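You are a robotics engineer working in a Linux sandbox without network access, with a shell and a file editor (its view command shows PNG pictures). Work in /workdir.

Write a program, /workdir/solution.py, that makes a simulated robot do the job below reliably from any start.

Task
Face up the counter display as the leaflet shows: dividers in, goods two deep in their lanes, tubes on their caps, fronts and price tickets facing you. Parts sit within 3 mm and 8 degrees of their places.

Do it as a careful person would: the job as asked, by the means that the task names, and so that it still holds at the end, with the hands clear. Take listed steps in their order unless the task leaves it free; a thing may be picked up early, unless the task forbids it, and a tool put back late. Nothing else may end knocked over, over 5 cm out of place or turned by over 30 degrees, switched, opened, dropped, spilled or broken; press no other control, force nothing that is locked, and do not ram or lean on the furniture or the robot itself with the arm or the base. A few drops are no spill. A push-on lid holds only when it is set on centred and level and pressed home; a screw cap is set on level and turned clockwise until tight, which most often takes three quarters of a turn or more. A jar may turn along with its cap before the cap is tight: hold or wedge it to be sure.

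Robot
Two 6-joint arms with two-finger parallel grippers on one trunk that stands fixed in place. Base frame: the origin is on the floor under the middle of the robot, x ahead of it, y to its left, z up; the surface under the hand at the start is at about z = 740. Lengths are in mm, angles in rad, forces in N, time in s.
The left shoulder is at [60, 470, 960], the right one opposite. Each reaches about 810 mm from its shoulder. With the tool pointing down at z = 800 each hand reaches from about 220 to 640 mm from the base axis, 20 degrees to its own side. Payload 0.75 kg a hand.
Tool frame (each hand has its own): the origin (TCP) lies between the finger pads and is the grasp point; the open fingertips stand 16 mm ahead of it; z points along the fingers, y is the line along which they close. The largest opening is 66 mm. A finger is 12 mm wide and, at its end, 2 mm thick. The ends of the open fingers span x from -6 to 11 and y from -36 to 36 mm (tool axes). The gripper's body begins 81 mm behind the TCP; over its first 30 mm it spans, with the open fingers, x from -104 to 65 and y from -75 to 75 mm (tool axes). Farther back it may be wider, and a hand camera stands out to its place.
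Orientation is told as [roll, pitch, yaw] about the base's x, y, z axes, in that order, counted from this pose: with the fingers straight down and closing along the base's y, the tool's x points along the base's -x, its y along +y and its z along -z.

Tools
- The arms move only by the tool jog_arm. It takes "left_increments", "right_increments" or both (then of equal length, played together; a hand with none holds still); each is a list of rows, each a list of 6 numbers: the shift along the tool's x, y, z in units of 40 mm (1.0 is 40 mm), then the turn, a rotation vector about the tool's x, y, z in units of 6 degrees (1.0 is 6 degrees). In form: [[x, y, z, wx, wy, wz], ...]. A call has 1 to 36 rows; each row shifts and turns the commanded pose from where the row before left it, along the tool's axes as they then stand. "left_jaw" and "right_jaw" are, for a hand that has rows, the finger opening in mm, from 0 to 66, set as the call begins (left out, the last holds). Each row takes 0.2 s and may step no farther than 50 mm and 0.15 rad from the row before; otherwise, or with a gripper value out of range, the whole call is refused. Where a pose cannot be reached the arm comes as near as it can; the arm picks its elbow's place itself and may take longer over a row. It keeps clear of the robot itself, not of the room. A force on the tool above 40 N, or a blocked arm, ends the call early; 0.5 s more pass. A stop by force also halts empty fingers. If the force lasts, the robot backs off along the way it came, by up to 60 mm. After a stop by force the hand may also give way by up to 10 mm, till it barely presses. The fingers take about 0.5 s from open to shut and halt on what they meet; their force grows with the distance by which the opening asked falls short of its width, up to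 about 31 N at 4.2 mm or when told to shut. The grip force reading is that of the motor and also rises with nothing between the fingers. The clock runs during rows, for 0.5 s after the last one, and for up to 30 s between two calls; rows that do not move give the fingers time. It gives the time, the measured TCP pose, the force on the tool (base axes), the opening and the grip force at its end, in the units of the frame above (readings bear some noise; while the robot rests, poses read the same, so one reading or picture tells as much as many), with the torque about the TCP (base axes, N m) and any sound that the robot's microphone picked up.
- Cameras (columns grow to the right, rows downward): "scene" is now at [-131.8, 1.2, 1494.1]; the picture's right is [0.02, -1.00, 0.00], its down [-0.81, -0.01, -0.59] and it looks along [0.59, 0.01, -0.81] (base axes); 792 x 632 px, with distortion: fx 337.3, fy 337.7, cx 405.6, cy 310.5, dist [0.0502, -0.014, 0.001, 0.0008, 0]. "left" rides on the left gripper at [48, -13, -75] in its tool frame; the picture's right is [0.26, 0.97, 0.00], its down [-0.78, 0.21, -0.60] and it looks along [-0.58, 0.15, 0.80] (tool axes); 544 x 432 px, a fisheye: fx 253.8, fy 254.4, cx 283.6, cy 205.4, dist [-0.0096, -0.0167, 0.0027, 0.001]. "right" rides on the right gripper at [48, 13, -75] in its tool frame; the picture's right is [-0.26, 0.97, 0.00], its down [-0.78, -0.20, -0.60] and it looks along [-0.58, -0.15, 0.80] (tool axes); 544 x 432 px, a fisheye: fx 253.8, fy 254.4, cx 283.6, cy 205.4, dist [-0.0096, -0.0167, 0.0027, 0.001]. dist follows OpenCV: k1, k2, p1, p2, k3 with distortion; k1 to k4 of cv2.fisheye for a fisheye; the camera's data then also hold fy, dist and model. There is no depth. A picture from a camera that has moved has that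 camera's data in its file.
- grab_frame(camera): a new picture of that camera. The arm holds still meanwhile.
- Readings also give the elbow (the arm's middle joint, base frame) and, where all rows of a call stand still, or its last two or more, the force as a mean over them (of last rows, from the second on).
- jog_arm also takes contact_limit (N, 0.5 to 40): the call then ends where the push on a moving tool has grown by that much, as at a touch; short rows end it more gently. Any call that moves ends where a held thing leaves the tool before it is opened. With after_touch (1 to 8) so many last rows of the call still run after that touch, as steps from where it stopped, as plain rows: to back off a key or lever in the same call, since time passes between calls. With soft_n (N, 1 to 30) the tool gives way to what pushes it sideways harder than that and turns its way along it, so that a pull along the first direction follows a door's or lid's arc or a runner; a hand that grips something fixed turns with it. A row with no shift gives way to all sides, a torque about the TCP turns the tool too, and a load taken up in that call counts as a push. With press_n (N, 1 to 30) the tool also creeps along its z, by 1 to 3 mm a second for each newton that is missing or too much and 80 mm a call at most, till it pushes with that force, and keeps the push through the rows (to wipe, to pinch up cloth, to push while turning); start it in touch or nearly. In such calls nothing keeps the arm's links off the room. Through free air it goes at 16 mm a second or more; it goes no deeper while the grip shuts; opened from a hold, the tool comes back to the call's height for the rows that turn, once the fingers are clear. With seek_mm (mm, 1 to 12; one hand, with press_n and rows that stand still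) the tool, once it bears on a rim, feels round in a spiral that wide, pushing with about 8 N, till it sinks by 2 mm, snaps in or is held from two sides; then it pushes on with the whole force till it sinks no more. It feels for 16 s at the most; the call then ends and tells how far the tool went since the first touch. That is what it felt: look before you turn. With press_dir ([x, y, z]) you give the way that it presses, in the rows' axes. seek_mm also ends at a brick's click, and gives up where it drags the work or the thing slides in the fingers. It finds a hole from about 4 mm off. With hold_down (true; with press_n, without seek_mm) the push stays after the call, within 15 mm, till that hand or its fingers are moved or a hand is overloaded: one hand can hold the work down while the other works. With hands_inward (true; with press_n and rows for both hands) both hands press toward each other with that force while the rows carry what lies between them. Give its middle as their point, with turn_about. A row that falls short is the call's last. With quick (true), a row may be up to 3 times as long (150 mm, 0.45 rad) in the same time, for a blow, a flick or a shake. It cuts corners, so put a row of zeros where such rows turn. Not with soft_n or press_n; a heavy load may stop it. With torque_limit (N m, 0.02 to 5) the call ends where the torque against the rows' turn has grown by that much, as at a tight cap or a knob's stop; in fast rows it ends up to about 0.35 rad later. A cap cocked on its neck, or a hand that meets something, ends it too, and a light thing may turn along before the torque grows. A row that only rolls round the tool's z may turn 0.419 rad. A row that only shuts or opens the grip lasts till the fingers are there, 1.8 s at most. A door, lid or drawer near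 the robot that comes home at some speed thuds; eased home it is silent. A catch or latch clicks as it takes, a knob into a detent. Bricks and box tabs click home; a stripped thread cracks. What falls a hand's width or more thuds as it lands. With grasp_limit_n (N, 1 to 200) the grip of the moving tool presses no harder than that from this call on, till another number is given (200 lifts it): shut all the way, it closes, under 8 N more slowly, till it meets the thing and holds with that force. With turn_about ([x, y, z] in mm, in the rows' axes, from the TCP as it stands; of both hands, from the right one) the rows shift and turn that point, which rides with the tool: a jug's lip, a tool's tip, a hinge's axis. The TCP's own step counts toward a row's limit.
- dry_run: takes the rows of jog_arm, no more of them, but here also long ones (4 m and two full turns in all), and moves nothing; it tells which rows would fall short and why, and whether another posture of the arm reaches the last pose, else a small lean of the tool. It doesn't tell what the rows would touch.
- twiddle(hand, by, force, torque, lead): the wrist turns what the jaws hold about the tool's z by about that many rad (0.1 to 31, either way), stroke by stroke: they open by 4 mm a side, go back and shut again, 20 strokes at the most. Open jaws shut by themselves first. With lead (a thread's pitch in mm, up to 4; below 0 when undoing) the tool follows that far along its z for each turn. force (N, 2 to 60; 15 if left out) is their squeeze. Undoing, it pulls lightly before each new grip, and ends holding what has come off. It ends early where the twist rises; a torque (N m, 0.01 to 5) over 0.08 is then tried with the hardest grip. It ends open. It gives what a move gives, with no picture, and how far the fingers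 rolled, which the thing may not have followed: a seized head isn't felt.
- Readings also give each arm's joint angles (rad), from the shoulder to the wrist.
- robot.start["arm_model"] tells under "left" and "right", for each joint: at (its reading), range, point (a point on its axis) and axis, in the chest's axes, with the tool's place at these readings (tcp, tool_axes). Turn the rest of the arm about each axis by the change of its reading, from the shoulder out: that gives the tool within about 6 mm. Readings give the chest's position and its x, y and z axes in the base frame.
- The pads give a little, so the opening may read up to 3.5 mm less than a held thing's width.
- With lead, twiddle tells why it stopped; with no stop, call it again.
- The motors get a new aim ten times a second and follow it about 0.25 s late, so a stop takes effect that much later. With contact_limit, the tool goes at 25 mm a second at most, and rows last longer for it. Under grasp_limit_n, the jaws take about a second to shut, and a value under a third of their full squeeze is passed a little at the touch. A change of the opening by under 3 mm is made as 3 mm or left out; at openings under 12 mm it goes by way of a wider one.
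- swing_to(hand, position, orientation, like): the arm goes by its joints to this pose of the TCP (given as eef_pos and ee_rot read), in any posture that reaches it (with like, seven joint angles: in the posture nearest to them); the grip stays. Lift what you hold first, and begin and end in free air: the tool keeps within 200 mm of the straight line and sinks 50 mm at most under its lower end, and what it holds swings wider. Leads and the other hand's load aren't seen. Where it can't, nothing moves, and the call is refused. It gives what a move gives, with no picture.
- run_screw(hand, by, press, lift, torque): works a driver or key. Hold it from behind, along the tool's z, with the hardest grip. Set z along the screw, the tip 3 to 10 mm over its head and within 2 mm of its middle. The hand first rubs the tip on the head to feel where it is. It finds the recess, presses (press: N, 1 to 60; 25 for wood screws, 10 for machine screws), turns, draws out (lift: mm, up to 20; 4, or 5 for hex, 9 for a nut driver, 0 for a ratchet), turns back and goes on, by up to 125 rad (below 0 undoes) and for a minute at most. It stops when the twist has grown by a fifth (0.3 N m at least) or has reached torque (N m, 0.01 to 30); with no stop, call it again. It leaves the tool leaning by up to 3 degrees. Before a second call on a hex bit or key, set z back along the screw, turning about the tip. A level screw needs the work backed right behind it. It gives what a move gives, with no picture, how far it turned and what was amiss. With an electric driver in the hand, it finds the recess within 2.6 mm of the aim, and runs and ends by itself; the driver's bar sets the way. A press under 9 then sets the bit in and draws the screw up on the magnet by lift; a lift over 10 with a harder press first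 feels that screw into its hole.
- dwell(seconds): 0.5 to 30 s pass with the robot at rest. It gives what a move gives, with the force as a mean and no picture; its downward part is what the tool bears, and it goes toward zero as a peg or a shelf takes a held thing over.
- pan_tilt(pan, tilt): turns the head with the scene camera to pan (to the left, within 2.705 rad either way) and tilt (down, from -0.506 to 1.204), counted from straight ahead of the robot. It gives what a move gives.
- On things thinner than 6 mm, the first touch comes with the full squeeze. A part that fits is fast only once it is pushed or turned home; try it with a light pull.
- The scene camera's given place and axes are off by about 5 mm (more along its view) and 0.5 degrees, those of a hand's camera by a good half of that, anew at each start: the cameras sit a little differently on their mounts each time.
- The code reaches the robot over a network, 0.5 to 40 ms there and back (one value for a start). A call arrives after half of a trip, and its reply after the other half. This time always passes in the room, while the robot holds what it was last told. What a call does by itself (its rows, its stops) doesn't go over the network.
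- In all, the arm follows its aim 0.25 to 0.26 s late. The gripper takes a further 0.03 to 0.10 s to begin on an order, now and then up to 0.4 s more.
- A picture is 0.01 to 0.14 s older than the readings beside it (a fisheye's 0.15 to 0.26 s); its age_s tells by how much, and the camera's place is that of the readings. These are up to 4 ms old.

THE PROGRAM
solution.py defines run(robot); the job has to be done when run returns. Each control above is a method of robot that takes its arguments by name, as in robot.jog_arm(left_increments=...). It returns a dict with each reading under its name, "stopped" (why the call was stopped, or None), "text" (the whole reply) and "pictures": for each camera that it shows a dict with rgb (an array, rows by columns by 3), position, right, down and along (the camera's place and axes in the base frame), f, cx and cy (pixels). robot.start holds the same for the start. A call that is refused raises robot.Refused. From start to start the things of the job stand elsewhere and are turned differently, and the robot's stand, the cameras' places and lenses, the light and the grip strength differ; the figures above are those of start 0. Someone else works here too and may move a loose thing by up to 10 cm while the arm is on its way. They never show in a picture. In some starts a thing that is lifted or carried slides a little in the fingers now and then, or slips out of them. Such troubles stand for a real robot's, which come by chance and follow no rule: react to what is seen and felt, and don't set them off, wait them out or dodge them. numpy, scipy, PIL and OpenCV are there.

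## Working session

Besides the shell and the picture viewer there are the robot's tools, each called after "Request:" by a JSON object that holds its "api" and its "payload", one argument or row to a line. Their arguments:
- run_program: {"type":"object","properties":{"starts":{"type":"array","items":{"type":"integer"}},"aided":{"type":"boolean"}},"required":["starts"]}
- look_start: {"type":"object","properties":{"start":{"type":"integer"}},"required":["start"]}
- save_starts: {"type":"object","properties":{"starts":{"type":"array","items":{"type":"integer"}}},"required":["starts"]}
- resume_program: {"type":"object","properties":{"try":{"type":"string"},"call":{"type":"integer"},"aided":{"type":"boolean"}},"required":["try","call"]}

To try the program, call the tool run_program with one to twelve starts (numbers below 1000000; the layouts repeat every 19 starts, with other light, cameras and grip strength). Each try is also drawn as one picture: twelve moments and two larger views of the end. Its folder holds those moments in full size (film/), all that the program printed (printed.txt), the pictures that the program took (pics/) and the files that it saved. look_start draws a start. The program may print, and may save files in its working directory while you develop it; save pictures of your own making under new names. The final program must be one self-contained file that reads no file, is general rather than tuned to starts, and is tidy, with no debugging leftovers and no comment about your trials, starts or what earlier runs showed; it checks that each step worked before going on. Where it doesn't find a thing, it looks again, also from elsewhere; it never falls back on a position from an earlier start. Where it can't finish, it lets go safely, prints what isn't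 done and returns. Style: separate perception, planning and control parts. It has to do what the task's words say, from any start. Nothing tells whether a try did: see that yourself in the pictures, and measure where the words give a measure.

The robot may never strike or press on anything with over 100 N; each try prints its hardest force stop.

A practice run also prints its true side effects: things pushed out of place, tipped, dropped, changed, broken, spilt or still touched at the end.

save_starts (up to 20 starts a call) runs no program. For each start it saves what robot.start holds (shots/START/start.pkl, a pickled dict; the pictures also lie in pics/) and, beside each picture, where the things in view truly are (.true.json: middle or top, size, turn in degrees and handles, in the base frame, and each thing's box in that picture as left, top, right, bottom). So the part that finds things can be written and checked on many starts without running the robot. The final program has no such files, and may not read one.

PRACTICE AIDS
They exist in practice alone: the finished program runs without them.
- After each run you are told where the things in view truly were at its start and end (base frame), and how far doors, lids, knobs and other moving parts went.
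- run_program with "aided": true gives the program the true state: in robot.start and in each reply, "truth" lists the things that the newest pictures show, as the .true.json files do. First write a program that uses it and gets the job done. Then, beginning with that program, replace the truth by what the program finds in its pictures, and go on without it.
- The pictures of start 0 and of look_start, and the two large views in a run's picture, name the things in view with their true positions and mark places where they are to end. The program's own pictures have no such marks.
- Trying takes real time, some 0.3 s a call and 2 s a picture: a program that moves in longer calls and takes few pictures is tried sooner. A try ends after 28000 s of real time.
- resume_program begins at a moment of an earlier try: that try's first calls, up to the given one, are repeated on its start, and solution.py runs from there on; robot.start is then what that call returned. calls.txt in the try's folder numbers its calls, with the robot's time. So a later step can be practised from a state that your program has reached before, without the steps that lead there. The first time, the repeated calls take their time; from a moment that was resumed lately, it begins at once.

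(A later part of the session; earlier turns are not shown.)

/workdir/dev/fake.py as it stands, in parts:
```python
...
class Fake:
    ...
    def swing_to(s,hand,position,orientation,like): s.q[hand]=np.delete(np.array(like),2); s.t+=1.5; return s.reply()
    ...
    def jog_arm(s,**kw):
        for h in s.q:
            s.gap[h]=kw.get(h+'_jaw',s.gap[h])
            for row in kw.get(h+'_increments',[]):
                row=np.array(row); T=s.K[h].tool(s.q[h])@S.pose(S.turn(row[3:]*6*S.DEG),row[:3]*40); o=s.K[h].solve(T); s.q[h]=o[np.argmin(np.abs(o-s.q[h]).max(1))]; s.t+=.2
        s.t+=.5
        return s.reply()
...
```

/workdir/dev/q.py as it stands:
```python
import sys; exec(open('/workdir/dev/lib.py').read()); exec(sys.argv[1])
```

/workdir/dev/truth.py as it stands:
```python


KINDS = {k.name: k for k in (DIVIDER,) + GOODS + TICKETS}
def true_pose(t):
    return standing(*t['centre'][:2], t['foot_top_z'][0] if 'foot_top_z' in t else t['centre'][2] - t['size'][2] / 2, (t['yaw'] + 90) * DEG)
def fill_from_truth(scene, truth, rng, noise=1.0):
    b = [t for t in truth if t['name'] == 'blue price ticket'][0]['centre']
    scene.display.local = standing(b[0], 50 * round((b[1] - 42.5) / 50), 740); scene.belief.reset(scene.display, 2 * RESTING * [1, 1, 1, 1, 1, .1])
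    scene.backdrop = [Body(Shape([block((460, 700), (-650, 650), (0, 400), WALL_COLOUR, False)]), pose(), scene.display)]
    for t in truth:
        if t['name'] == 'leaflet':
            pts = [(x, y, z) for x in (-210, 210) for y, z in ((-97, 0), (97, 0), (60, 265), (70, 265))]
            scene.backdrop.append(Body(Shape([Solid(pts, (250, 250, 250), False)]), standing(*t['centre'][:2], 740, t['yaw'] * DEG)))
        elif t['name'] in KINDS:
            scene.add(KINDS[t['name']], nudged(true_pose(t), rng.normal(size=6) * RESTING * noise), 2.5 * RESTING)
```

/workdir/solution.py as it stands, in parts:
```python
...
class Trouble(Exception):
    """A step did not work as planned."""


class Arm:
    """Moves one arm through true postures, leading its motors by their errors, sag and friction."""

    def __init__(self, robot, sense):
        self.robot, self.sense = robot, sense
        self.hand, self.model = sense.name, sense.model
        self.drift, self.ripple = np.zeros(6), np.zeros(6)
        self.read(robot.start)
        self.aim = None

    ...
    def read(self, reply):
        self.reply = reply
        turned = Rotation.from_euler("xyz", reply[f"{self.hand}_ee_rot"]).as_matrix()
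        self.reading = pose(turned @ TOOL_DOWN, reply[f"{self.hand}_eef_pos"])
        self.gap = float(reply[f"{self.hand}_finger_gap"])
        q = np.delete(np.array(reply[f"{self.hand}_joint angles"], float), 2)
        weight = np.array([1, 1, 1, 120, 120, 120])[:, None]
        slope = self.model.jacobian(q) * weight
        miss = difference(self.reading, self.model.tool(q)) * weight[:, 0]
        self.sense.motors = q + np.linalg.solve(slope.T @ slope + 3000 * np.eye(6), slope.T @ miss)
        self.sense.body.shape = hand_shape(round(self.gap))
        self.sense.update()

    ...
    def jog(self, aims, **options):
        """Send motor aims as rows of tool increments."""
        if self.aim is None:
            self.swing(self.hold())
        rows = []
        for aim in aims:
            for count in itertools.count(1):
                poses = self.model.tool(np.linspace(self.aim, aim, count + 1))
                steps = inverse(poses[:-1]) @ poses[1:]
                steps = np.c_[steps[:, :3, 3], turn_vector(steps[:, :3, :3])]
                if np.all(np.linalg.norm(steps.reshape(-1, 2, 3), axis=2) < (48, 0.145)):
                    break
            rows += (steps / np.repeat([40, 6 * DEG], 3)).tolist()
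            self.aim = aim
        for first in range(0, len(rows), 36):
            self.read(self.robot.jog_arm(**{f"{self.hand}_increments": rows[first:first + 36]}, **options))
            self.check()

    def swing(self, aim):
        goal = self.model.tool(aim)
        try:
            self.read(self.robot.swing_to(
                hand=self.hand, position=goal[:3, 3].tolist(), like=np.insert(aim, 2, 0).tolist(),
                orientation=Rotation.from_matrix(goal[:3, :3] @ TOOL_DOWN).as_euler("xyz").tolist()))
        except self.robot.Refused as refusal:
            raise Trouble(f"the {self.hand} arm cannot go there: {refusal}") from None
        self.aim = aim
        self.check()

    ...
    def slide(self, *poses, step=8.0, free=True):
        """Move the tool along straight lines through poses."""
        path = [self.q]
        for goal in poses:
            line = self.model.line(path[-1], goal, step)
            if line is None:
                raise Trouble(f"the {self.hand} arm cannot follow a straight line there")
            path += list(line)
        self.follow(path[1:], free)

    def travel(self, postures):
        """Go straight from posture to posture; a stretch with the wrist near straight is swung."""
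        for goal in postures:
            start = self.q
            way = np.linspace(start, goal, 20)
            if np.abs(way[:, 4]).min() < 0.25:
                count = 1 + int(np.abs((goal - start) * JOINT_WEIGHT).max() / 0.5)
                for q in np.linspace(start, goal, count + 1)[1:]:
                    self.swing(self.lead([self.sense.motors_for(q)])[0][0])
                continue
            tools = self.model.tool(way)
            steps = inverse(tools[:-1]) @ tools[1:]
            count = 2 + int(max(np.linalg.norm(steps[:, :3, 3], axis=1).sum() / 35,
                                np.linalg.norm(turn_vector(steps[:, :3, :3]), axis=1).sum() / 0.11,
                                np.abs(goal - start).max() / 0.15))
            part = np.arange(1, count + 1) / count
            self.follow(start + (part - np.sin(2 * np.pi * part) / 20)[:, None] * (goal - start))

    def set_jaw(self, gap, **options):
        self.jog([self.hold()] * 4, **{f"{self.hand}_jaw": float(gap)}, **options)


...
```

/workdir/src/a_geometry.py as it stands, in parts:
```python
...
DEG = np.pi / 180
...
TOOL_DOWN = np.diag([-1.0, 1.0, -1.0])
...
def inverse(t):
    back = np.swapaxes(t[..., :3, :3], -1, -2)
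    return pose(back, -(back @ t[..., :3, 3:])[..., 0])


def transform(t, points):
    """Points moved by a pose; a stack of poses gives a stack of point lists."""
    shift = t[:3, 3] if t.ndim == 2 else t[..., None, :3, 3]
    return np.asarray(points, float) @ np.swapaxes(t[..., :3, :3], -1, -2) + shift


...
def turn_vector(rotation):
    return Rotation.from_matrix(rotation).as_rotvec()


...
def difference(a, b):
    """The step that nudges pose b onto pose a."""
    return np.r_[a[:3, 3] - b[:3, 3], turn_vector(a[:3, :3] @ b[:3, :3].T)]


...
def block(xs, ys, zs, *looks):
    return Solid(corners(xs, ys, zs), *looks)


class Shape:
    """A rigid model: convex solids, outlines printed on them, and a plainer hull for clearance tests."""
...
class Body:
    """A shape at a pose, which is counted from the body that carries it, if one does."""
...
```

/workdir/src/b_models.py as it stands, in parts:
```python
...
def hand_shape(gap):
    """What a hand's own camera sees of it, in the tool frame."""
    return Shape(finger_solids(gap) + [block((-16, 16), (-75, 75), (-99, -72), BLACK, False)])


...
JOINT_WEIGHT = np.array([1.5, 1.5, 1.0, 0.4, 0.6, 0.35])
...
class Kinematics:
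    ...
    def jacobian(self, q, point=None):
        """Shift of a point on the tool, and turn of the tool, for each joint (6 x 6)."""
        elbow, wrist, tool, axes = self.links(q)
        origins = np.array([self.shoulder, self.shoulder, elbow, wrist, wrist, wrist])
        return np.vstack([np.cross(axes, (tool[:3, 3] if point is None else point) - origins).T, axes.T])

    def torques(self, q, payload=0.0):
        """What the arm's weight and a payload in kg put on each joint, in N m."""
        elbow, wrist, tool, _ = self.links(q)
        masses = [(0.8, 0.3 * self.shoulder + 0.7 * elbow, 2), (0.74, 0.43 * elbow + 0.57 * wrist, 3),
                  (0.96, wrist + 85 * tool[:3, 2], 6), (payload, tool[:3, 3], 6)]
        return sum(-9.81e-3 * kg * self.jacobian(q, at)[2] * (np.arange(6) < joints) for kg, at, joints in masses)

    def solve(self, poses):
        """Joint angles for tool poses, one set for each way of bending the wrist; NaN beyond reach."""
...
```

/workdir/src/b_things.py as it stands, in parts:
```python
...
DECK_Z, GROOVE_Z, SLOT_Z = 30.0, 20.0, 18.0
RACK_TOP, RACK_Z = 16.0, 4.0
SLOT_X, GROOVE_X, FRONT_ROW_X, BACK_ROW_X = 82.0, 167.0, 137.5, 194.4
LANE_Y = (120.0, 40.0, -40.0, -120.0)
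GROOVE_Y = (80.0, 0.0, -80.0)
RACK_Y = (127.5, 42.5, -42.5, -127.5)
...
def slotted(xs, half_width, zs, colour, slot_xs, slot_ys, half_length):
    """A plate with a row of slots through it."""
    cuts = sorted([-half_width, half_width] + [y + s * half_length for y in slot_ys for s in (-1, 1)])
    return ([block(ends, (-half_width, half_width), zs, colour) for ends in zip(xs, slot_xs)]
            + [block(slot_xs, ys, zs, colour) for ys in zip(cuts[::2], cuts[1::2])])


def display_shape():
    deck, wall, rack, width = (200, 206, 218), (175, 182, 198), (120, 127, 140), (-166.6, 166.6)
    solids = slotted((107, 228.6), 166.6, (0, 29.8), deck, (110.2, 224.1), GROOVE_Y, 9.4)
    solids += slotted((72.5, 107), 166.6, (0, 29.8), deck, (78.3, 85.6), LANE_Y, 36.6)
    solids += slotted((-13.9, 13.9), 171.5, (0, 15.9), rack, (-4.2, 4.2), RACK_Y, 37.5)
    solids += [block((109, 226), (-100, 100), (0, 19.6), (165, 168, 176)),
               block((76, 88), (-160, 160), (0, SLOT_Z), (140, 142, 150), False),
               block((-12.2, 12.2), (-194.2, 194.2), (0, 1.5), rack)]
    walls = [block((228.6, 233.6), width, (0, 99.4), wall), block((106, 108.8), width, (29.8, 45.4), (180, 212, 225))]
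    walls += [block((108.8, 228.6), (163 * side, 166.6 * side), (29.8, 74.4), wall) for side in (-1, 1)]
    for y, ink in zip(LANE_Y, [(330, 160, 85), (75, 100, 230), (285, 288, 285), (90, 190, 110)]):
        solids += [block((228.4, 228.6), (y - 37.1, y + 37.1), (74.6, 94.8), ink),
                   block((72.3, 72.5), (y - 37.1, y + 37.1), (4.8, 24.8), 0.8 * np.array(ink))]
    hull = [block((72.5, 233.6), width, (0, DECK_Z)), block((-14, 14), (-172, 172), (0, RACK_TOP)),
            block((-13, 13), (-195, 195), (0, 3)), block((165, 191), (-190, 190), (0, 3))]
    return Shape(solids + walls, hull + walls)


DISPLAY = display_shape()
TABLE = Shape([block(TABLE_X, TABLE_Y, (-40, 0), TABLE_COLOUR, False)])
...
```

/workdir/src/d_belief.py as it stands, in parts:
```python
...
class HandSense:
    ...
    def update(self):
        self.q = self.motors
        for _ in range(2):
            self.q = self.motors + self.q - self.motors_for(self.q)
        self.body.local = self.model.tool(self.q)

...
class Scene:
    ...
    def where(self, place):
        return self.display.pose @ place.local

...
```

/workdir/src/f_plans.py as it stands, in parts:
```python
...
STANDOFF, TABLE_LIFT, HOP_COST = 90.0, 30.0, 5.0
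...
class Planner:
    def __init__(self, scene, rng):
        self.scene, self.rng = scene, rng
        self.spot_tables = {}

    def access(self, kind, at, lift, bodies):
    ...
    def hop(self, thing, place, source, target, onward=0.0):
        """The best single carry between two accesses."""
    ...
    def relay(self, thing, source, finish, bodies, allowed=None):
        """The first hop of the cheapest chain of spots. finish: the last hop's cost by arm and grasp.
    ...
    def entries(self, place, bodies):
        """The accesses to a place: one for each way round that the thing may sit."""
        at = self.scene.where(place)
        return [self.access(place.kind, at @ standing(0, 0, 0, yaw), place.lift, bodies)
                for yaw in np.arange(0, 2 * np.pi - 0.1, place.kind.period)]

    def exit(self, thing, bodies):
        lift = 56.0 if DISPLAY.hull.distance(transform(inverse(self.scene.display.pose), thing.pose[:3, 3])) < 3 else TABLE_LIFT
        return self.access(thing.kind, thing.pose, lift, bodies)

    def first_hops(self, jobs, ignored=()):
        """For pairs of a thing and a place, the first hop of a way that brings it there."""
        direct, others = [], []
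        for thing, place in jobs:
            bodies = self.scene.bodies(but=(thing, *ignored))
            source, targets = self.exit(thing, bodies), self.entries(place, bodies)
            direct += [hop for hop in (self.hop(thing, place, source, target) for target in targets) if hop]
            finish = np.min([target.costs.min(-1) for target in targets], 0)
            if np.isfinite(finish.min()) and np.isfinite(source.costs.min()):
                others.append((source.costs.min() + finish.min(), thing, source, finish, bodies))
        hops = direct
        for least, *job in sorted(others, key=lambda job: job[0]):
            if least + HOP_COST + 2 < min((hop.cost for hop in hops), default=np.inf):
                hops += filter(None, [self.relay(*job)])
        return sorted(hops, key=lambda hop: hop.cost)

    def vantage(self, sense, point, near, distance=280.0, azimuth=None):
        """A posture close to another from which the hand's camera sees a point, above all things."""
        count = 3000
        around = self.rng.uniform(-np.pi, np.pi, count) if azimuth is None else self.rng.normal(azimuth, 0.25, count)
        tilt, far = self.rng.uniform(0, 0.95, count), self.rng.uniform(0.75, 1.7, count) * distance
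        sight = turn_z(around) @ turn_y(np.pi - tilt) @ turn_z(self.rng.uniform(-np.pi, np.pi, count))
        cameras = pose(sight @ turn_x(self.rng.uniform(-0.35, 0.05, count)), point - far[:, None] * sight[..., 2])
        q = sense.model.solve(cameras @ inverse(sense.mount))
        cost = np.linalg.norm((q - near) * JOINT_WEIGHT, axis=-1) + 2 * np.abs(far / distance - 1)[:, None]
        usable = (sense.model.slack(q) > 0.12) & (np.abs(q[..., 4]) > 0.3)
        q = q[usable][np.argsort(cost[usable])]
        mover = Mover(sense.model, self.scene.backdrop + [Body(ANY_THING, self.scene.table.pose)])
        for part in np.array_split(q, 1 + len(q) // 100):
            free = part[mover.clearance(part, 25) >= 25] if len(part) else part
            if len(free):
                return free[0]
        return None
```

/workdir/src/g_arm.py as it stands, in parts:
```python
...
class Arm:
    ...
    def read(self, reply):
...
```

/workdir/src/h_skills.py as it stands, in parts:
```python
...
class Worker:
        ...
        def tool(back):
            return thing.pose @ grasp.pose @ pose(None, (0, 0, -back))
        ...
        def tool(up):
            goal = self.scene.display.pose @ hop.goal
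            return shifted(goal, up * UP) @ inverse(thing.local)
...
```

View /workdir/v/a.png

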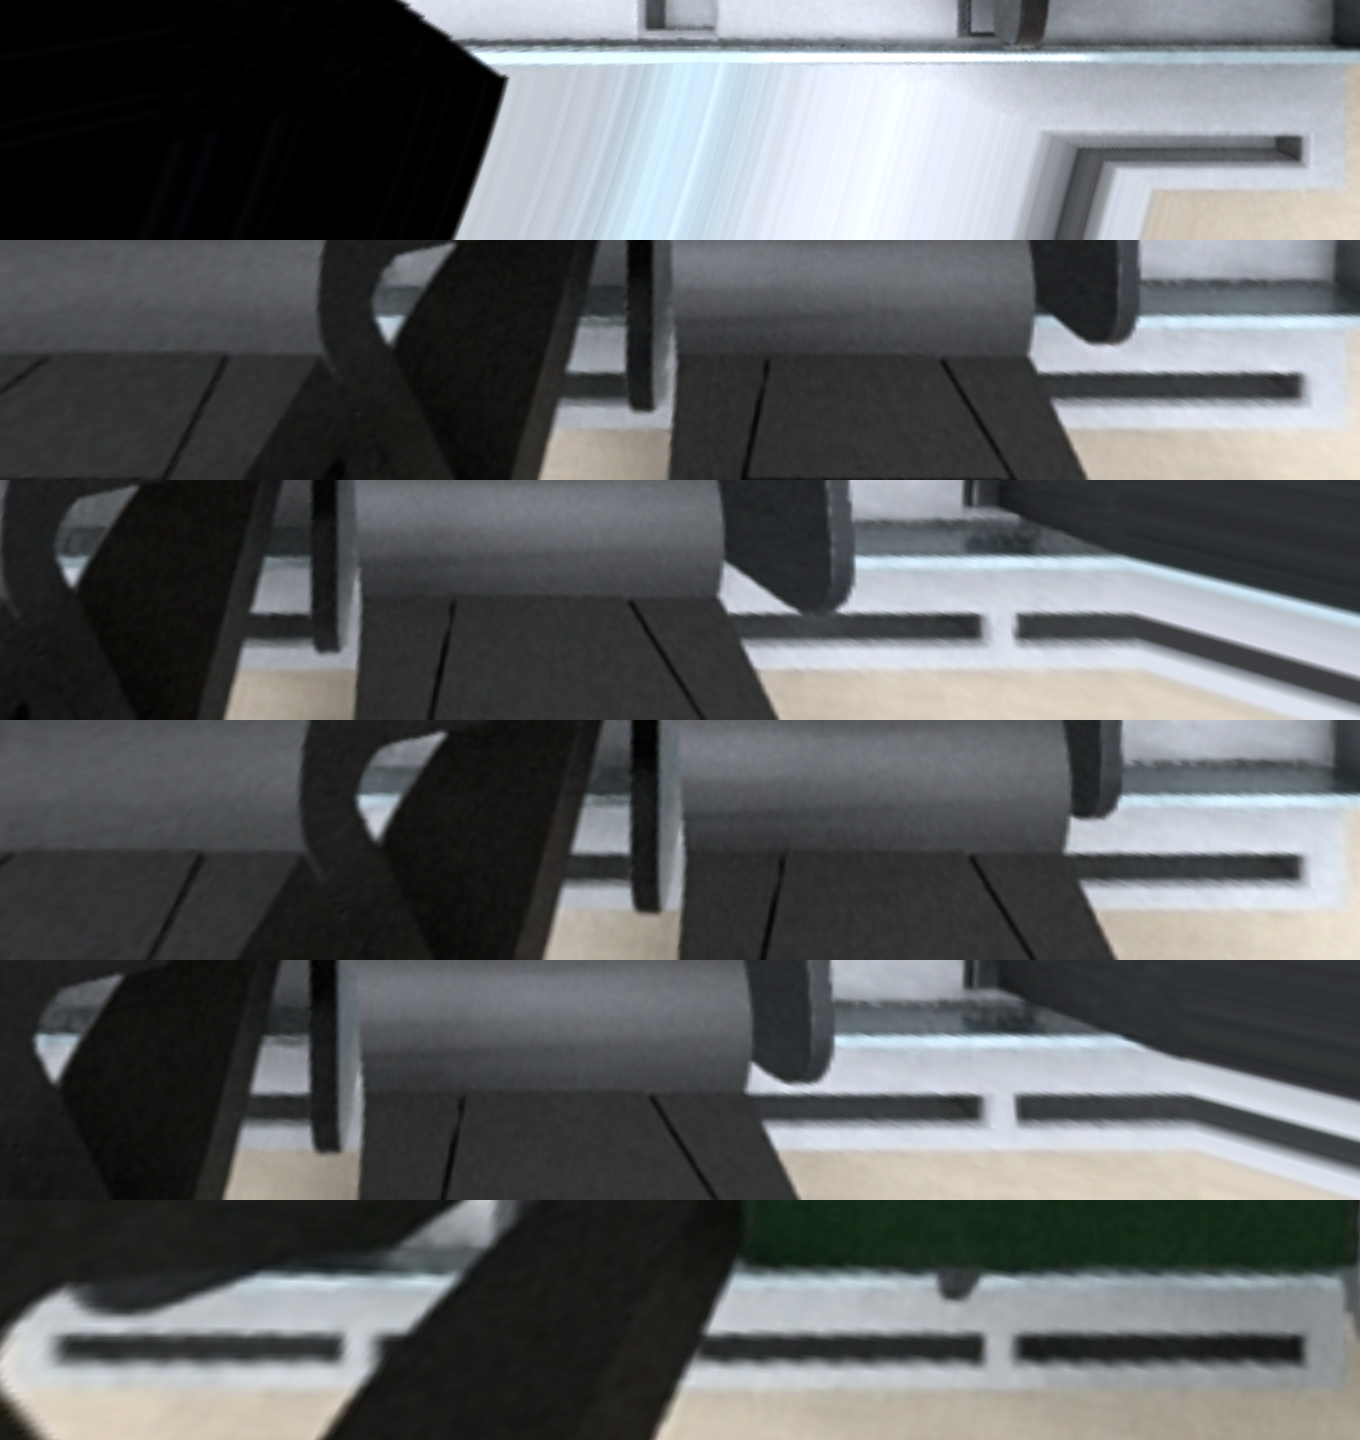

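```bash
cd /workdir; python - <<'EOF'
import re
p='src/b_things.py'; s=open(p).read()
s=s.replace("SLOT_X, GROOVE_X, FRONT_ROW_X, BACK_ROW_X = 82.0, 167.0, 137.5, 194.4","SLOT_X, GROOVE_X, FRONT_ROW_X, BACK_ROW_X = 81.5, 168.0, 136.8, 193.7")
a=s.index("def display_shape():"); b=s.index("DISPLAY = display_shape()")
s=s[:a]+'''def display_shape():
    deck, wall, rack, width = (200, 206, 218), (175, 182, 198), (120, 127, 140), (-165.8, 165.8)
    solids = slotted((106.5, 227.8), 165.8, (0, 29.7), deck, (111.0, 224.0), GROOVE_Y, 9.25)
    solids += slotted((72.2, 106.5), 165.8, (0, 29.7), deck, (77.9, 85.1), LANE_Y, 36.3)
    solids += slotted((-13.9, 13.9), 170.4, (0, 15.9), rack, (-4.5, 4.5), RACK_Y, 37.3)
    solids += [block((109, 226), (-100, 100), (0, 19.6), (165, 168, 176)),
               block((76, 88), (-160, 160), (0, SLOT_Z), (140, 142, 150), False),
               block((-12.2, 12.2), (-192.7, 192.7), (0, 1.5), rack)]
    walls = [block((227.8, 232.7), width, (0, 99.0), wall), block((105.5, 108.25), width, (29.7, 44.9), (180, 212, 225))]
    walls += [block((108.25, 227.8), (162.3 * side, 165.8 * side), (29.7, 74.2), wall) for side in (-1, 1)]
    for y, ink in zip(LANE_Y, [(330, 160, 85), (75, 100, 230), (285, 288, 285), (90, 190, 110)]):
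        solids += [block((227.5, 227.8), (y - 37, y + 37), (74.4, 94.5), ink),
                   block((72.0, 72.2), (y - 37, y + 37), (4.8, 24.8), 0.8 * np.array(ink))]
    hull = [block((72.2, 232.7), width, (0, DECK_Z)), block((-14, 14), (-171, 171), (0, RACK_TOP)),
            block((-13, 13), (-194, 194), (0, 3)), block((165, 191), (-190, 190), (0, 3))]
    return Shape(solids + walls, hull + walls)


'''+s[b:]
open(p,'w').write(s)
EOF
cd dev; OMP_NUM_THREADS=1 python q.py "
L=load(7)
for c in range(146,len(L['log'])+1): calls(7,c,c)
v,B,al=replay(L,151)
r=[e['reply'] for e in L['log'] if 'reply' in e and 'pictures' in e['reply'] and e['reply']['pictures']][-1]
print(r['truth'][0])
"; ls /workdir/v | head -80
```

```text
146 jog_a r 4 28.0 pos  511.6 -273.4  962.8 rot   -1.1   24.5 -177.9 F    1.8   -0.1    1.5 gap 27.8 0.1  
147 jog_a r 36  pos  527.6 -355.3  969.0 rot   37.8    2.1  -38.3 F    5.0    0.0   -0.5 gap 27.8 0.0  
148 jog_a r 19  pos  547.8 -402.1  994.6 rot    2.8   51.7 -127.4 F   -0.3   -1.2   -1.2 gap 27.8 0.1  
149 pic
150 jog_a r 10  pos  572.6 -369.1  960.8 rot    2.3   51.6 -127.6 F   -2.1   -0.1   -0.5 gap 27.8 0.0  
151 pic
152 jog_a r 8  pos  592.3 -349.9  936.2 rot    2.0   51.5 -128.1 F    3.4    0.1   -0.6 gap 27.8 0.0  
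153 jog_a r 4  pos  591.9 -349.3  937.7 rot    2.4   51.9 -128.0 F    0.3   -0.5   -0.7 gap 27.8 0.0  
154 jog_a r 4 0.0 pos  591.7 -349.2  937.7 rot    2.4   51.8 -127.9 F   -1.4   -0.3   -1.0 gap 7.9 21.8  
{'name': 'lane divider', 'centre': [525.0, -70.0, 792.0], 'size': [16.0, 110.0, 55.0], 'yaw': 90.0, 'tilt': 5, 'foot_top_z': [760.0, 825.0]}
a.png
all0.png
all1.png
b.png
truth.txt
```

```bash
cd /workdir; cat > src/g_arm.py <<'EOF'


# ======================================================================
# Control: one arm
# ======================================================================

SAG_PER_TORQUE = np.array([0.0, 2.85, 1.55, 11.0, 5.0, 0.0]) * 1e-3
SAG_PER_LOAD = np.array([0.0, 10.0, 8.0, 10.0, 10.0, 0.0]) * 1e-3
PLAY = np.array([3.0, 8.5, 6.0, 3.8, 3.8, 3.6]) * 1e-3
PLAY_PER_TORQUE = np.array([0.0, 1.4, 0.7, 0.0, 0.0, 0.0]) * 1e-3
SCATTER = np.array([0.7, 1.6, 1.8, 1.2, 1.5, 1.2]) * 1e-3
JOINT_SETS = np.array(list(itertools.product((0.0, 1.0), repeat=6))[1:])
MISS_WEIGHT = np.array([1.0, 1.0, 0.3, 22.0, 22.0, 40.0])
SHOULDER = np.eye(6)[1]


class Trouble(Exception):
    """A step did not work as planned."""


class Arm:
    """Moves one arm through true postures, leading its motors by their errors, sag and friction."""

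    def __init__(self, robot, sense):
        self.robot, self.sense = robot, sense
        self.hand, self.model = sense.name, sense.model
        self.drift, self.aim = np.zeros(6), None
        self.read(robot.start)

    @property
    def q(self):
        return self.sense.q

    @property
    def pose(self):
        return self.sense.body.pose

    def read(self, reply):
        turned = Rotation.from_euler("xyz", reply[f"{self.hand}_ee_rot"]).as_matrix()
        self.reading = pose(turned @ TOOL_DOWN, reply[f"{self.hand}_eef_pos"])
        self.gap = float(reply[f"{self.hand}_finger_gap"])
        q = np.delete(np.array(reply[f"{self.hand}_joint angles"], float), 2)
        weight = np.array([1, 1, 1, 120, 120, 120])[:, None]
        slope = self.model.jacobian(q) * weight
        miss = difference(self.reading, self.model.tool(q)) * weight[:, 0]
        self.sense.motors = q + np.linalg.solve(slope.T @ slope + 3000 * np.eye(6), slope.T @ miss)
        self.sense.body.shape = hand_shape(round(self.gap))
        self.sense.update()
        if reply.get("stopped"):
            self.aim = None
            raise Trouble(f"the {self.hand} arm was stopped: {reply['stopped']}")

    def sag(self, q):
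        """How far the joints rest beyond their aim in the middle of their play."""
        own, loaded = self.model.torques(q), self.model.torques(q, self.sense.payload)
        return SAG_PER_TORQUE * own + SAG_PER_LOAD * (loaded - own) + self.drift

    def play(self, q):
        """How far an aim may stray either way before friction lets the joint follow."""
        return PLAY + PLAY_PER_TORQUE * np.abs(self.model.torques(q, self.sense.payload))

    def rest(self):
        """The present aim; after a stop it is set anew where the motors are."""
        if self.aim is None:
            self.swing(self.sense.motors - self.sag(self.sense.motors))
        return self.aim

    def jog(self, aims, **options):
        """Send motor aims as rows of tool increments."""
        rows = []
        for aim in aims:
            for count in itertools.count(1):
                poses = self.model.tool(np.linspace(self.rest(), aim, count + 1))
                steps = inverse(poses[:-1]) @ poses[1:]
                steps = np.c_[steps[:, :3, 3], turn_vector(steps[:, :3, :3])]
                if np.all(np.linalg.norm(steps.reshape(-1, 2, 3), axis=2) < (48, 0.145)):
                    break
            rows += (steps / np.repeat([40, 6 * DEG], 3)).tolist()
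            self.aim = aim
        for first in range(0, len(rows), 36):
            self.read(self.robot.jog_arm(**{f"{self.hand}_increments": rows[first:first + 36]}, **options))

    def swing(self, aim):
        goal = self.model.tool(aim)
        try:
            reply = self.robot.swing_to(
                hand=self.hand, position=goal[:3, 3].tolist(), like=np.insert(aim, 2, 0).tolist(),
                orientation=Rotation.from_matrix(goal[:3, :3] @ TOOL_DOWN).as_euler("xyz").tolist())
        except self.robot.Refused as refusal:
            raise Trouble(f"the {self.hand} arm cannot go there: {refusal}") from None
        self.aim = aim
        self.read(reply)

    def follow(self, postures):
        """Pass through postures, one a row, and rest in the middle of the joints' play."""
        offset = self.rest() - self.sense.motors + self.sag(self.sense.motors)
        start, aims, way = self.sense.motors, [], np.zeros(6)
        last = start.copy()
        for q in map(self.sense.motors_for, postures):
            moves = np.abs(q - last) > 8e-4
            way[moves], last[moves] = np.sign(q - last)[moves], q[moves]
            middle = q - self.sag(q) + offset * np.exp(-np.linalg.norm(q - start) / 0.06)
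            if not aims:
                aims.append(self.aim + way * self.play(q))
            aims.append(middle + way * self.play(q))
        self.jog(aims + [aims[-1], middle])
        return np.abs(way) * (self.sense.motors - q)

    def slide(self, *poses, step=8.0):
        """Move the tool along straight lines through poses."""
        path = [self.q]
        for goal in poses:
            line = self.model.line(path[-1], goal, step)
            if line is None:
                raise Trouble(f"the {self.hand} arm cannot follow a straight line there")
            path += list(line)
        self.follow(path[1:])

    def travel(self, postures):
        """Go straight from posture to posture; a stretch with the wrist near straight is swung."""
        for goal in postures:
            start = self.q
            way = np.linspace(start, goal, 20)
            if np.abs(way[:, 4]).min() < 0.25:
                count = 1 + int(np.abs((goal - start) * JOINT_WEIGHT).max() / 0.5)
                for q in map(self.sense.motors_for, np.linspace(start, goal, count + 1)[1:]):
                    self.swing(q - self.sag(q) + np.sign(goal - start) * self.play(q))
                self.jog([q - self.sag(q)])
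                continue
            tools = self.model.tool(way)
            steps = inverse(tools[:-1]) @ tools[1:]
            count = 2 + int(max(np.linalg.norm(steps[:, :3, 3], axis=1).sum() / 35,
                                np.linalg.norm(turn_vector(steps[:, :3, :3]), axis=1).sum() / 0.11,
                                np.abs(goal - start).max() / 0.15))
            part = np.arange(1, count + 1) / count
            miss = self.follow(start + (part - np.sin(2 * np.pi * part) / 20)[:, None] * (goal - start))
            self.drift += 0.08 * np.clip(miss, -0.02, 0.02)

    def miss(self, goal, point, height=0.0):
        """How far a point of the tool is from where the goal pose has it, and what each joint does to that.

        With a height, the point is to hover that high, such that the shoulder alone would lower it there.
        """
        at = transform(self.pose, point)
        slope = self.model.jacobian(self.q, at)
        miss, mix = np.r_[transform(goal, point) - at, difference(goal, self.pose)[3:]], np.eye(6)
        if height:
            mix[:, 2] = -slope[:, 1] / slope[2, 1]
            mix[2, 2] = 1
        mix *= MISS_WEIGHT[:, None]
        return mix @ miss + height * MISS_WEIGHT * np.eye(6)[2], mix @ slope

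    def trim(self, goal, point, within, height=0.0, tries=8):
        """Edge toward a goal, each time with the few joints that promise to end nearest."""
        for _ in range(tries):
            miss, slope = self.miss(goal, point, height)
            if np.linalg.norm(miss) < within:
                break
            slopes = slope * JOINT_SETS[:, None, :]
            steps = np.linalg.solve(np.swapaxes(slopes, 1, 2) @ slopes + 300 * np.eye(6), (miss @ slopes)[..., None])[..., 0]
            left = np.sum((steps @ slope.T - miss) ** 2, 1) + np.sum((slopes * SCATTER) ** 2, (1, 2))
            step = 0.85 * steps[np.argmin(left)]
            middle = self.rest() + step
            self.jog([middle + 0.85 * np.sign(step) * self.play(self.q)] * 2 + [middle])

    def lower(self, distance, point):
        """Lower a point of the tool, or raise it, with the shoulder alone; gives how far it went."""
        before = transform(self.pose, point)
        step = -distance / self.model.jacobian(self.q, before)[2, 1] * SHOULDER
        start, lead = self.rest(), np.sign(step) * self.play(self.q)
        self.jog(list(np.linspace(start, start + step, 2 + int(abs(distance) / 3)) + lead) + [start + step + lead, start + step])
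        return before[2] - transform(self.pose, point)[2]

    def set_jaw(self, gap, **options):
        self.jog([self.rest()] * 4, **{f"{self.hand}_jaw": float(gap)}, **options)
EOF
```

```text
(no output)
```

```bash
cd /workdir; python - <<'EOF'
p='src/f_plans.py'; s=open(p).read()
s=s.replace('''        self.spot_tables = {}
''','''        self.spot_tables, self.entry_costs = {}, {}
''')
a=s.index("    def first_hops("); b=s.index("    def vantage(")
s=s[:a]+'''    def outlook(self, filled, waiting):
        """The least cost of entering all waiting places, in the best order, once others are filled."""
        costs = []
        for place in waiting:
            beside = frozenset(p for p in filled if np.linalg.norm(p.local[:2, 3] - place.local[:2, 3]) < 125)
            if (place, beside) not in self.entry_costs:
                bodies = [self.scene.display, *self.scene.backdrop] + [Body(p.kind.shape, self.scene.where(p)) for p in beside]
                self.entry_costs[place, beside] = min(entry.costs.min(initial=30) for entry in self.entries(place, bodies))
            costs.append(self.entry_costs[place, beside] + self.outlook(filled | {place}, waiting - {place}))
        return min(costs, default=0.0)

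    def first_hops(self, jobs, ignored=()):
        """For pairs of a thing and a place, the first hop of a way that brings it there; cheapest first."""
        filled, waiting = {thing.place for thing in self.scene.things} - {None}, {place for _, place in jobs}
        hops, others = [], []
        for thing, place in jobs:
            bodies = self.scene.bodies(but=(thing, *ignored))
            source, targets = self.exit(thing, bodies), self.entries(place, bodies)
            later = self.outlook(filled | {place}, waiting - {place})
            hops += filter(None, (self.hop(thing, place, source, target, later) for target in targets))
            finish = np.min([target.costs.min(-1) for target in targets], 0) + later
            if np.isfinite(finish.min()) and np.isfinite(source.costs.min()):
                others.append((source.costs.min() + finish.min(), thing, source, finish, bodies))
        for least, *job in sorted(others, key=lambda job: job[0]):
            if least + HOP_COST + 2 < min((hop.cost for hop in hops), default=np.inf):
                hops += filter(None, [self.relay(*job)])
        return sorted(hops, key=lambda hop: hop.cost)

'''+s[b:]
open(p,'w').write(s)
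EOF
cd dev; (OMP_NUM_THREADS=1 python t2.py 0 1 2 3 4 5 6 7 8 9 > /tmp/t2a.txt 2>&1 &) ; OMP_NUM_THREADS=1 timeout 570 python t2.py 10 11 12 13 14 15 16 17 18 > /tmp/t2b.txt 2>&1; head -50 /tmp/t2a.txt; grep -h -E "start|STUCK" /tmp/t2?.txt
```

```text
lane divider 36 self-colliding []
orange tube 50 self-colliding []
navy tube 50 self-colliding []
white tube 50 self-colliding []
green serum box 40 self-colliding []
orange price ticket 42 self-colliding []
blue price ticket 42 self-colliding []
white price ticket 42 self-colliding []
green price ticket 42 self-colliding []
start 0 15 [408. -50.]
   lane divider       [ 402. -354.] -> groove 3         ( 168  -80    0) r h 47 tilt 30 cost 3.5 0.8s
   lane divider       [340. 142.] -> groove 2         ( 168    0    0) r h 47 tilt 42 cost 3.9 0.2s
   lane divider       [328. -76.] -> spot             ( -75  -26   88) r h 47 tilt  0 cost 8.7 0.8s
   lane divider       [333. -76.] -> groove 1         ( 168   80  180) l h 47 tilt 42 cost 2.9 0.1s
   navy tube          [ 506. -303.] -> back of lane 2   ( 194   40    0) r h 92 tilt 62 cost 6.3 0.9s
   white tube         [ 499. -456.] -> back of lane 3   ( 194  -40    0) r h164 tilt 62 cost 4.7 0.4s
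   orange tube        [466. 238.] -> back of lane 1   ( 194  120    0) l h184 tilt 74 cost 4.1 0.2s
   green serum box    [ 591. -327.] -> spot             ( 115 -304 -136) r h116 tilt  0 cost 7.1 1.1s
   green serum box    [ 523. -354.] -> back of lane 4   ( 194 -120    0) r h116 tilt 50 cost 1.4 0.2s
   navy tube          [384. 434.] -> front of lane 2  ( 137   40    0) l h 92 tilt 56 cost 6.0 0.8s
   white tube         [346. 316.] -> spot             ( -70  222  -44) l h171 tilt 12 cost 10.7 1.4s
   white tube         [338. 172.] -> front of lane 3  ( 137  -40    0) r h164 tilt 50 cost 4.8 0.3s
   orange tube        [ 606. -459.] -> spot             ( -59  -40   -6) r h191 tilt 25 cost 10.9 1.4s
   orange tube        [349. -90.] -> front of lane 1  ( 137  120    0) l h184 tilt 74 cost 3.6 0.2s
   green serum box    [612. 288.] -> spot             ( -69   56   80) l h116 tilt 25 cost 10.9 0.3s
   green serum box    [339.   6.] -> front of lane 4  ( 137 -120    0) r h116 tilt 74 cost 4.5 0.1s
start 1 15 [408.   0.]
   lane divider       [ 346. -231.] -> groove 3         ( 168  -80    0) r h 47 tilt 30 cost 32.0 0.7s
   lane divider       [450. -35.] -> groove 1         ( 168   80    0) l h 47 tilt 30 cost 32.7 0.3s
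  STUCK [('lane divider', 'groove 2')]
   navy tube          [447. 462.] -> spot             (  81  471  -45) l h201 tilt  0 cost 10.6 2.6s
   navy tube          [489. 471.] -> back of lane 2   ( 194   40    0) l h 92 tilt 62 cost 5.4 0.5s
   white tube         [337. -67.] -> spot             ( -28 -320   59) r h171 tilt  0 cost 10.6 2.8s
   white tube         [ 380. -320.] -> back of lane 3   ( 194  -40    0) r h 92 tilt 68 cost 5.0 0.4s
   orange tube        [614. 401.] -> spot             ( 206  459  128) l h 92 tilt 56 cost 8.9 2.6s
   orange tube        [614. 459.] -> back of lane 1   ( 194  120    0) l h184 tilt 74 cost 2.8 0.3s
   green serum box    [ 681. -467.] -> spot             ( 228 -460 -118) r h116 tilt 38 cost 7.8 1.9s
   green serum box    [ 636. -460.] -> back of lane 4   ( 194 -120    0) r h116 tilt 50 cost 2.1 0.1s
   navy tube          [ 520. -287.] -> front of lane 2  ( 137   40    0) r h194 tilt 74 cost 6.7 0.9s
   white tube         [432. 263.] -> spot             ( -64  -58 -102) l h171 tilt 25 cost 11.3 0.7s
   white tube         [344. -58.] -> front of lane 3  ( 137  -40    0) r h164 tilt 62 cost 4.6 0.3s
   green serum box    [350. 395.] -> spot             ( -79  -79   85) l h116 tilt 38 cost 12.0 0.3s
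   green serum box    [329. -79.] -> front of lane 4  ( 137 -120    0) r h116 tilt 74 cost 5.2 0.2s
  STUCK [('orange tube', 'front of lane 1')]
start 2 15 [ 358. -150.]
   lane divider       [ 307. -414.] -> groove 3         ( 168  -80  180) r h 47 tilt  0 cost 2.1 1.3s
   lane divider       [401. -83.] -> groove 2         ( 168    0  180) r h 47 tilt 30 cost 2.2 0.5s
   lane divider       [436. 228.] -> spot             ( -64   87  -90) l h 47 tilt  0 cost 8.7 1.2s
   lane divider       [294. -63.] -> groove 1         ( 168   80  180) r h 47 tilt 42 cost 1.4 0.1s
   green serum box    [ 465. -403.] -> back of lane 4   ( 194 -120    0) r h116 tilt 25 cost 2.8 1.1s
start 0 15 [408. -50.]
start 1 15 [408.   0.]
  STUCK [('lane divider', 'groove 2')]
  STUCK [('orange tube', 'front of lane 1')]
start 2 15 [ 358. -150.]
start 3 15 [358. 100.]
start 4 15 [358. 100.]
start 10 15 [408. -50.]
start 11 15 [408. -50.]
start 12 15 [ 358. -100.]
  STUCK [('navy tube', 'front of lane 2'), ('white tube', 'front of lane 3'), ('green serum box', 'front of lane 4')]
start 13 15 [408.  50.]
start 14 15 [358. 100.]
start 15 15 [358. 100.]
  STUCK [('white tube', 'front of lane 3')]
start 16 15 [358. 100.]
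start 17 15 [358. 100.]
start 18 15 [ 358. -150.]
```

```bash
sleep 100; grep -h -E "start|STUCK" /tmp/t2a.txt; grep -A22 -E "start 12|start 15" /tmp/t2b.txt; cat /tmp/t2?.txt | grep -v spot | grep cost | awk '{for(i=1;i<=NF;i++) if($i ~ /^h[0-9 ]/ || $i=="h") {print $1, $i, $(i+1), $(i+2), $(i+3)}}' | sed 's/cost.*//' | sort | uniq -c
```

```text
start 0 15 [408. -50.]
start 1 15 [408.   0.]
  STUCK [('lane divider', 'groove 2')]
  STUCK [('orange tube', 'front of lane 1')]
start 2 15 [ 358. -150.]
start 3 15 [358. 100.]
start 4 15 [358. 100.]
  STUCK [('white tube', 'front of lane 3')]
start 5 15 [ 408. -150.]
start 6 15 [ 408. -100.]
  STUCK [('lane divider', 'groove 1'), ('lane divider', 'groove 1'), ('lane divider', 'groove 2'), ('lane divider', 'groove 2')]
  STUCK [('white tube', 'back of lane 3'), ('white tube', 'back of lane 3')]
start 7 15 [ 358. -300.]
  STUCK [('navy tube', 'back of lane 2'), ('navy tube', 'back of lane 2')]
  STUCK [('green serum box', 'front of lane 4')]
start 8 15 [408. -50.]
  STUCK [('navy tube', 'back of lane 2'), ('navy tube', 'back of lane 2')]
  STUCK [('navy tube', 'front of lane 2'), ('navy tube', 'front of lane 2'), ('white tube', 'front of lane 3')]
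start 9 15 [ 358. -100.]
start 12 15 [ 358. -100.]
   lane divider       [269. -79.] -> groove 3         ( 168  -80    0) r h 47 tilt  0 cost 2.0 1.2s
   lane divider       [293. 123.] -> groove 2         ( 168    0    0) r h 47 tilt 20 cost 2.6 0.4s
   lane divider       [ 353. -407.] -> groove 1         ( 168   80    0) r h 47 tilt 30 cost 3.5 0.1s
   orange tube        [355. 231.] -> back of lane 1   ( 194  120    0) r h184 tilt 74 cost 5.0 1.1s
   navy tube          [516. 379.] -> spot             ( -55  263   18) l h201 tilt  0 cost 8.7 1.6s
   navy tube          [303. 163.] -> back of lane 2   ( 194   40    0) r h194 tilt 62 cost 2.6 0.5s
   white tube         [503. 199.] -> spot             ( -52  271   -8) l h171 tilt  0 cost 9.3 1.3s
   white tube         [306. 171.] -> back of lane 3   ( 194  -40    0) r h164 tilt 38 cost 3.1 0.3s
   green serum box    [660. 168.] -> spot             ( -78   -6 -180) l h116 tilt 74 cost 10.5 0.9s
   green serum box    [ 280. -106.] -> back of lane 4   ( 194 -120    0) r h116 tilt 12 cost 3.7 0.3s
   orange tube        [ 516. -398.] -> spot             ( 150 -289   67) r h191 tilt  0 cost 8.3 3.1s
   orange tube        [ 508. -389.] -> front of lane 1  ( 137  120    0) r h 92 tilt 56 cost 2.8 0.5s
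  STUCK [('navy tube', 'front of lane 2'), ('white tube', 'front of lane 3'), ('green serum box', 'front of lane 4')]
start 13 15 [408.  50.]
   lane divider       [328.  69.] -> groove 1         ( 168   80  180) l h 47 tilt 30 cost 3.1 1.1s
   lane divider       [455. 200.] -> groove 2         ( 168    0  180) l h 47 tilt 42 cost 6.9 0.3s
   lane divider       [ 370. -185.] -> spot             (  -7 -281  -49) r h 47 tilt 15 cost 8.3 1.2s
   lane divider       [ 401. -231.] -> groove 3         ( 168  -80    0) r h 47 tilt 42 cost 2.5 0.1s
   green serum box    [ 538. -462.] -> spot             ( 130 -495   70) r h116 tilt  0 cost 10.1 2.4s
   green serum box    [ 538. -445.] -> back of lane 4   ( 194 -120    0) r h116 tilt 62 cost 4.9 0.6s
   white tube         [ 496. -311.] -> spot             ( -60 -212  -79) r h171 tilt  0 cost 11.9 2.0s
   white tube         [ 348. -162.] -> back of lane 3   ( 194  -40    0) l h 92 tilt 68 cost 5.0 0.5s
--
start 15 15 [358. 100.]
   lane divider       [290. 235.] -> groove 1         ( 168   80  180) l h 47 tilt 15 cost 2.1 1.1s
   lane divider       [285. -36.] -> groove 2         ( 168    0    0) l h 47 tilt 30 cost 1.8 0.4s
   lane divider       [407.  74.] -> groove 3         ( 168  -80  180) l h 47 tilt 30 cost 3.9 0.1s
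   white tube         [444. 414.] -> back of lane 3   ( 194  -40    0) l h164 tilt 50 cost 3.9 1.0s
   navy tube          [608. 478.] -> back of lane 2   ( 194   40    0) l h194 tilt 50 cost 2.9 0.5s
   orange tube        [610. 348.] -> back of lane 1   ( 194  120    0) l h191 tilt 25 cost 2.1 0.3s
   green serum box    [ 352. -297.] -> spot             (  59 -420   15) r h116 tilt  0 cost 7.4 3.5s
   green serum box    [ 417. -320.] -> back of lane 4   ( 194 -120    0) r h116 tilt 50 cost 1.7 0.1s
   green serum box    [420. 512.] -> spot             (  85  375  -63) l h116 tilt 12 cost 8.4 1.6s
   green serum box    [443. 475.] -> front of lane 4  ( 137 -120    0) l h116 tilt 62 cost 3.5 0.3s
   orange tube        [ 640. -167.] -> spot             ( -76   35 -154) r h184 tilt 74 cost 11.9 1.8s
   orange tube        [282. 135.] -> front of lane 1  ( 137  120    0) l h 92 tilt 56 cost 5.1 0.3s
   navy tube          [ 370. -192.] -> spot             (  26 -252  -54) r h201 tilt  0 cost 15.7 2.2s
   navy tube          [ 384. -152.] -> front of lane 2  ( 137   40    0) l h 92 tilt 56 cost 9.2 0.2s
  STUCK [('white tube', 'front of lane 3')]
start 16 15 [358. 100.]
   lane divider       [298. 219.] -> groove 1         ( 168   80    0) l h 47 tilt 15 cost 1.9 1.0s
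   lane divider       [ 322. -135.] -> spot             ( -64  -90  -84) r h 47 tilt  0 cost 7.9 1.5s
   lane divider       [294.  10.] -> groove 2         ( 168    0    0) l h 47 tilt 15 cost 2.0 0.3s
   lane divider       [ 444. -175.] -> spot             ( -64  -90  -84) r h 47 tilt  0 cost 8.1 0.7s
   lane divider       [294.  10.] -> groove 3         ( 168  -80    0) l h 47 tilt 42 cost 2.0 0.1s
   navy tube          [461. 425.] -> back of lane 2   ( 194   40    0) l h 92 tilt 56 cost 5.4 1.2s
      1 green h116 tilt 0 
      2 green h116 tilt 12 
      1 green h116 tilt 25 
      6 green h116 tilt 38 
     13 green h116 tilt 50 
      6 green h116 tilt 62 
      7 green h116 tilt 74 
      7 lane h 47 tilt 0
     12 lane h 47 tilt 15
      3 lane h 47 tilt 20
     15 lane h 47 tilt 30
     17 lane h 47 tilt 42
      8 navy h 92 tilt 56
      4 navy h 92 tilt 62
      7 navy h 92 tilt 68
      1 navy h194 tilt 38 
      5 navy h194 tilt 50 
      5 navy h194 tilt 62 
      2 navy h194 tilt 74 
      2 navy h201 tilt 25 
      7 orange h 92 tilt 56
      3 orange h 92 tilt 62
      1 orange h 92 tilt 68
      2 orange h184 tilt 38 
      4 orange h184 tilt 50 
     16 orange h184 tilt 74 
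      4 orange h191 tilt 25 
      1 white h 92 tilt 56
      5 white h 92 tilt 62
      7 white h 92 tilt 68
      3 white h164 tilt 38 
      3 white h164 tilt 50 
      4 white h164 tilt 62 
      2 white h164 tilt 74 
      1 white h171 tilt 0 
      1 white h171 tilt 12 
      6 white h171 tilt 25 
```

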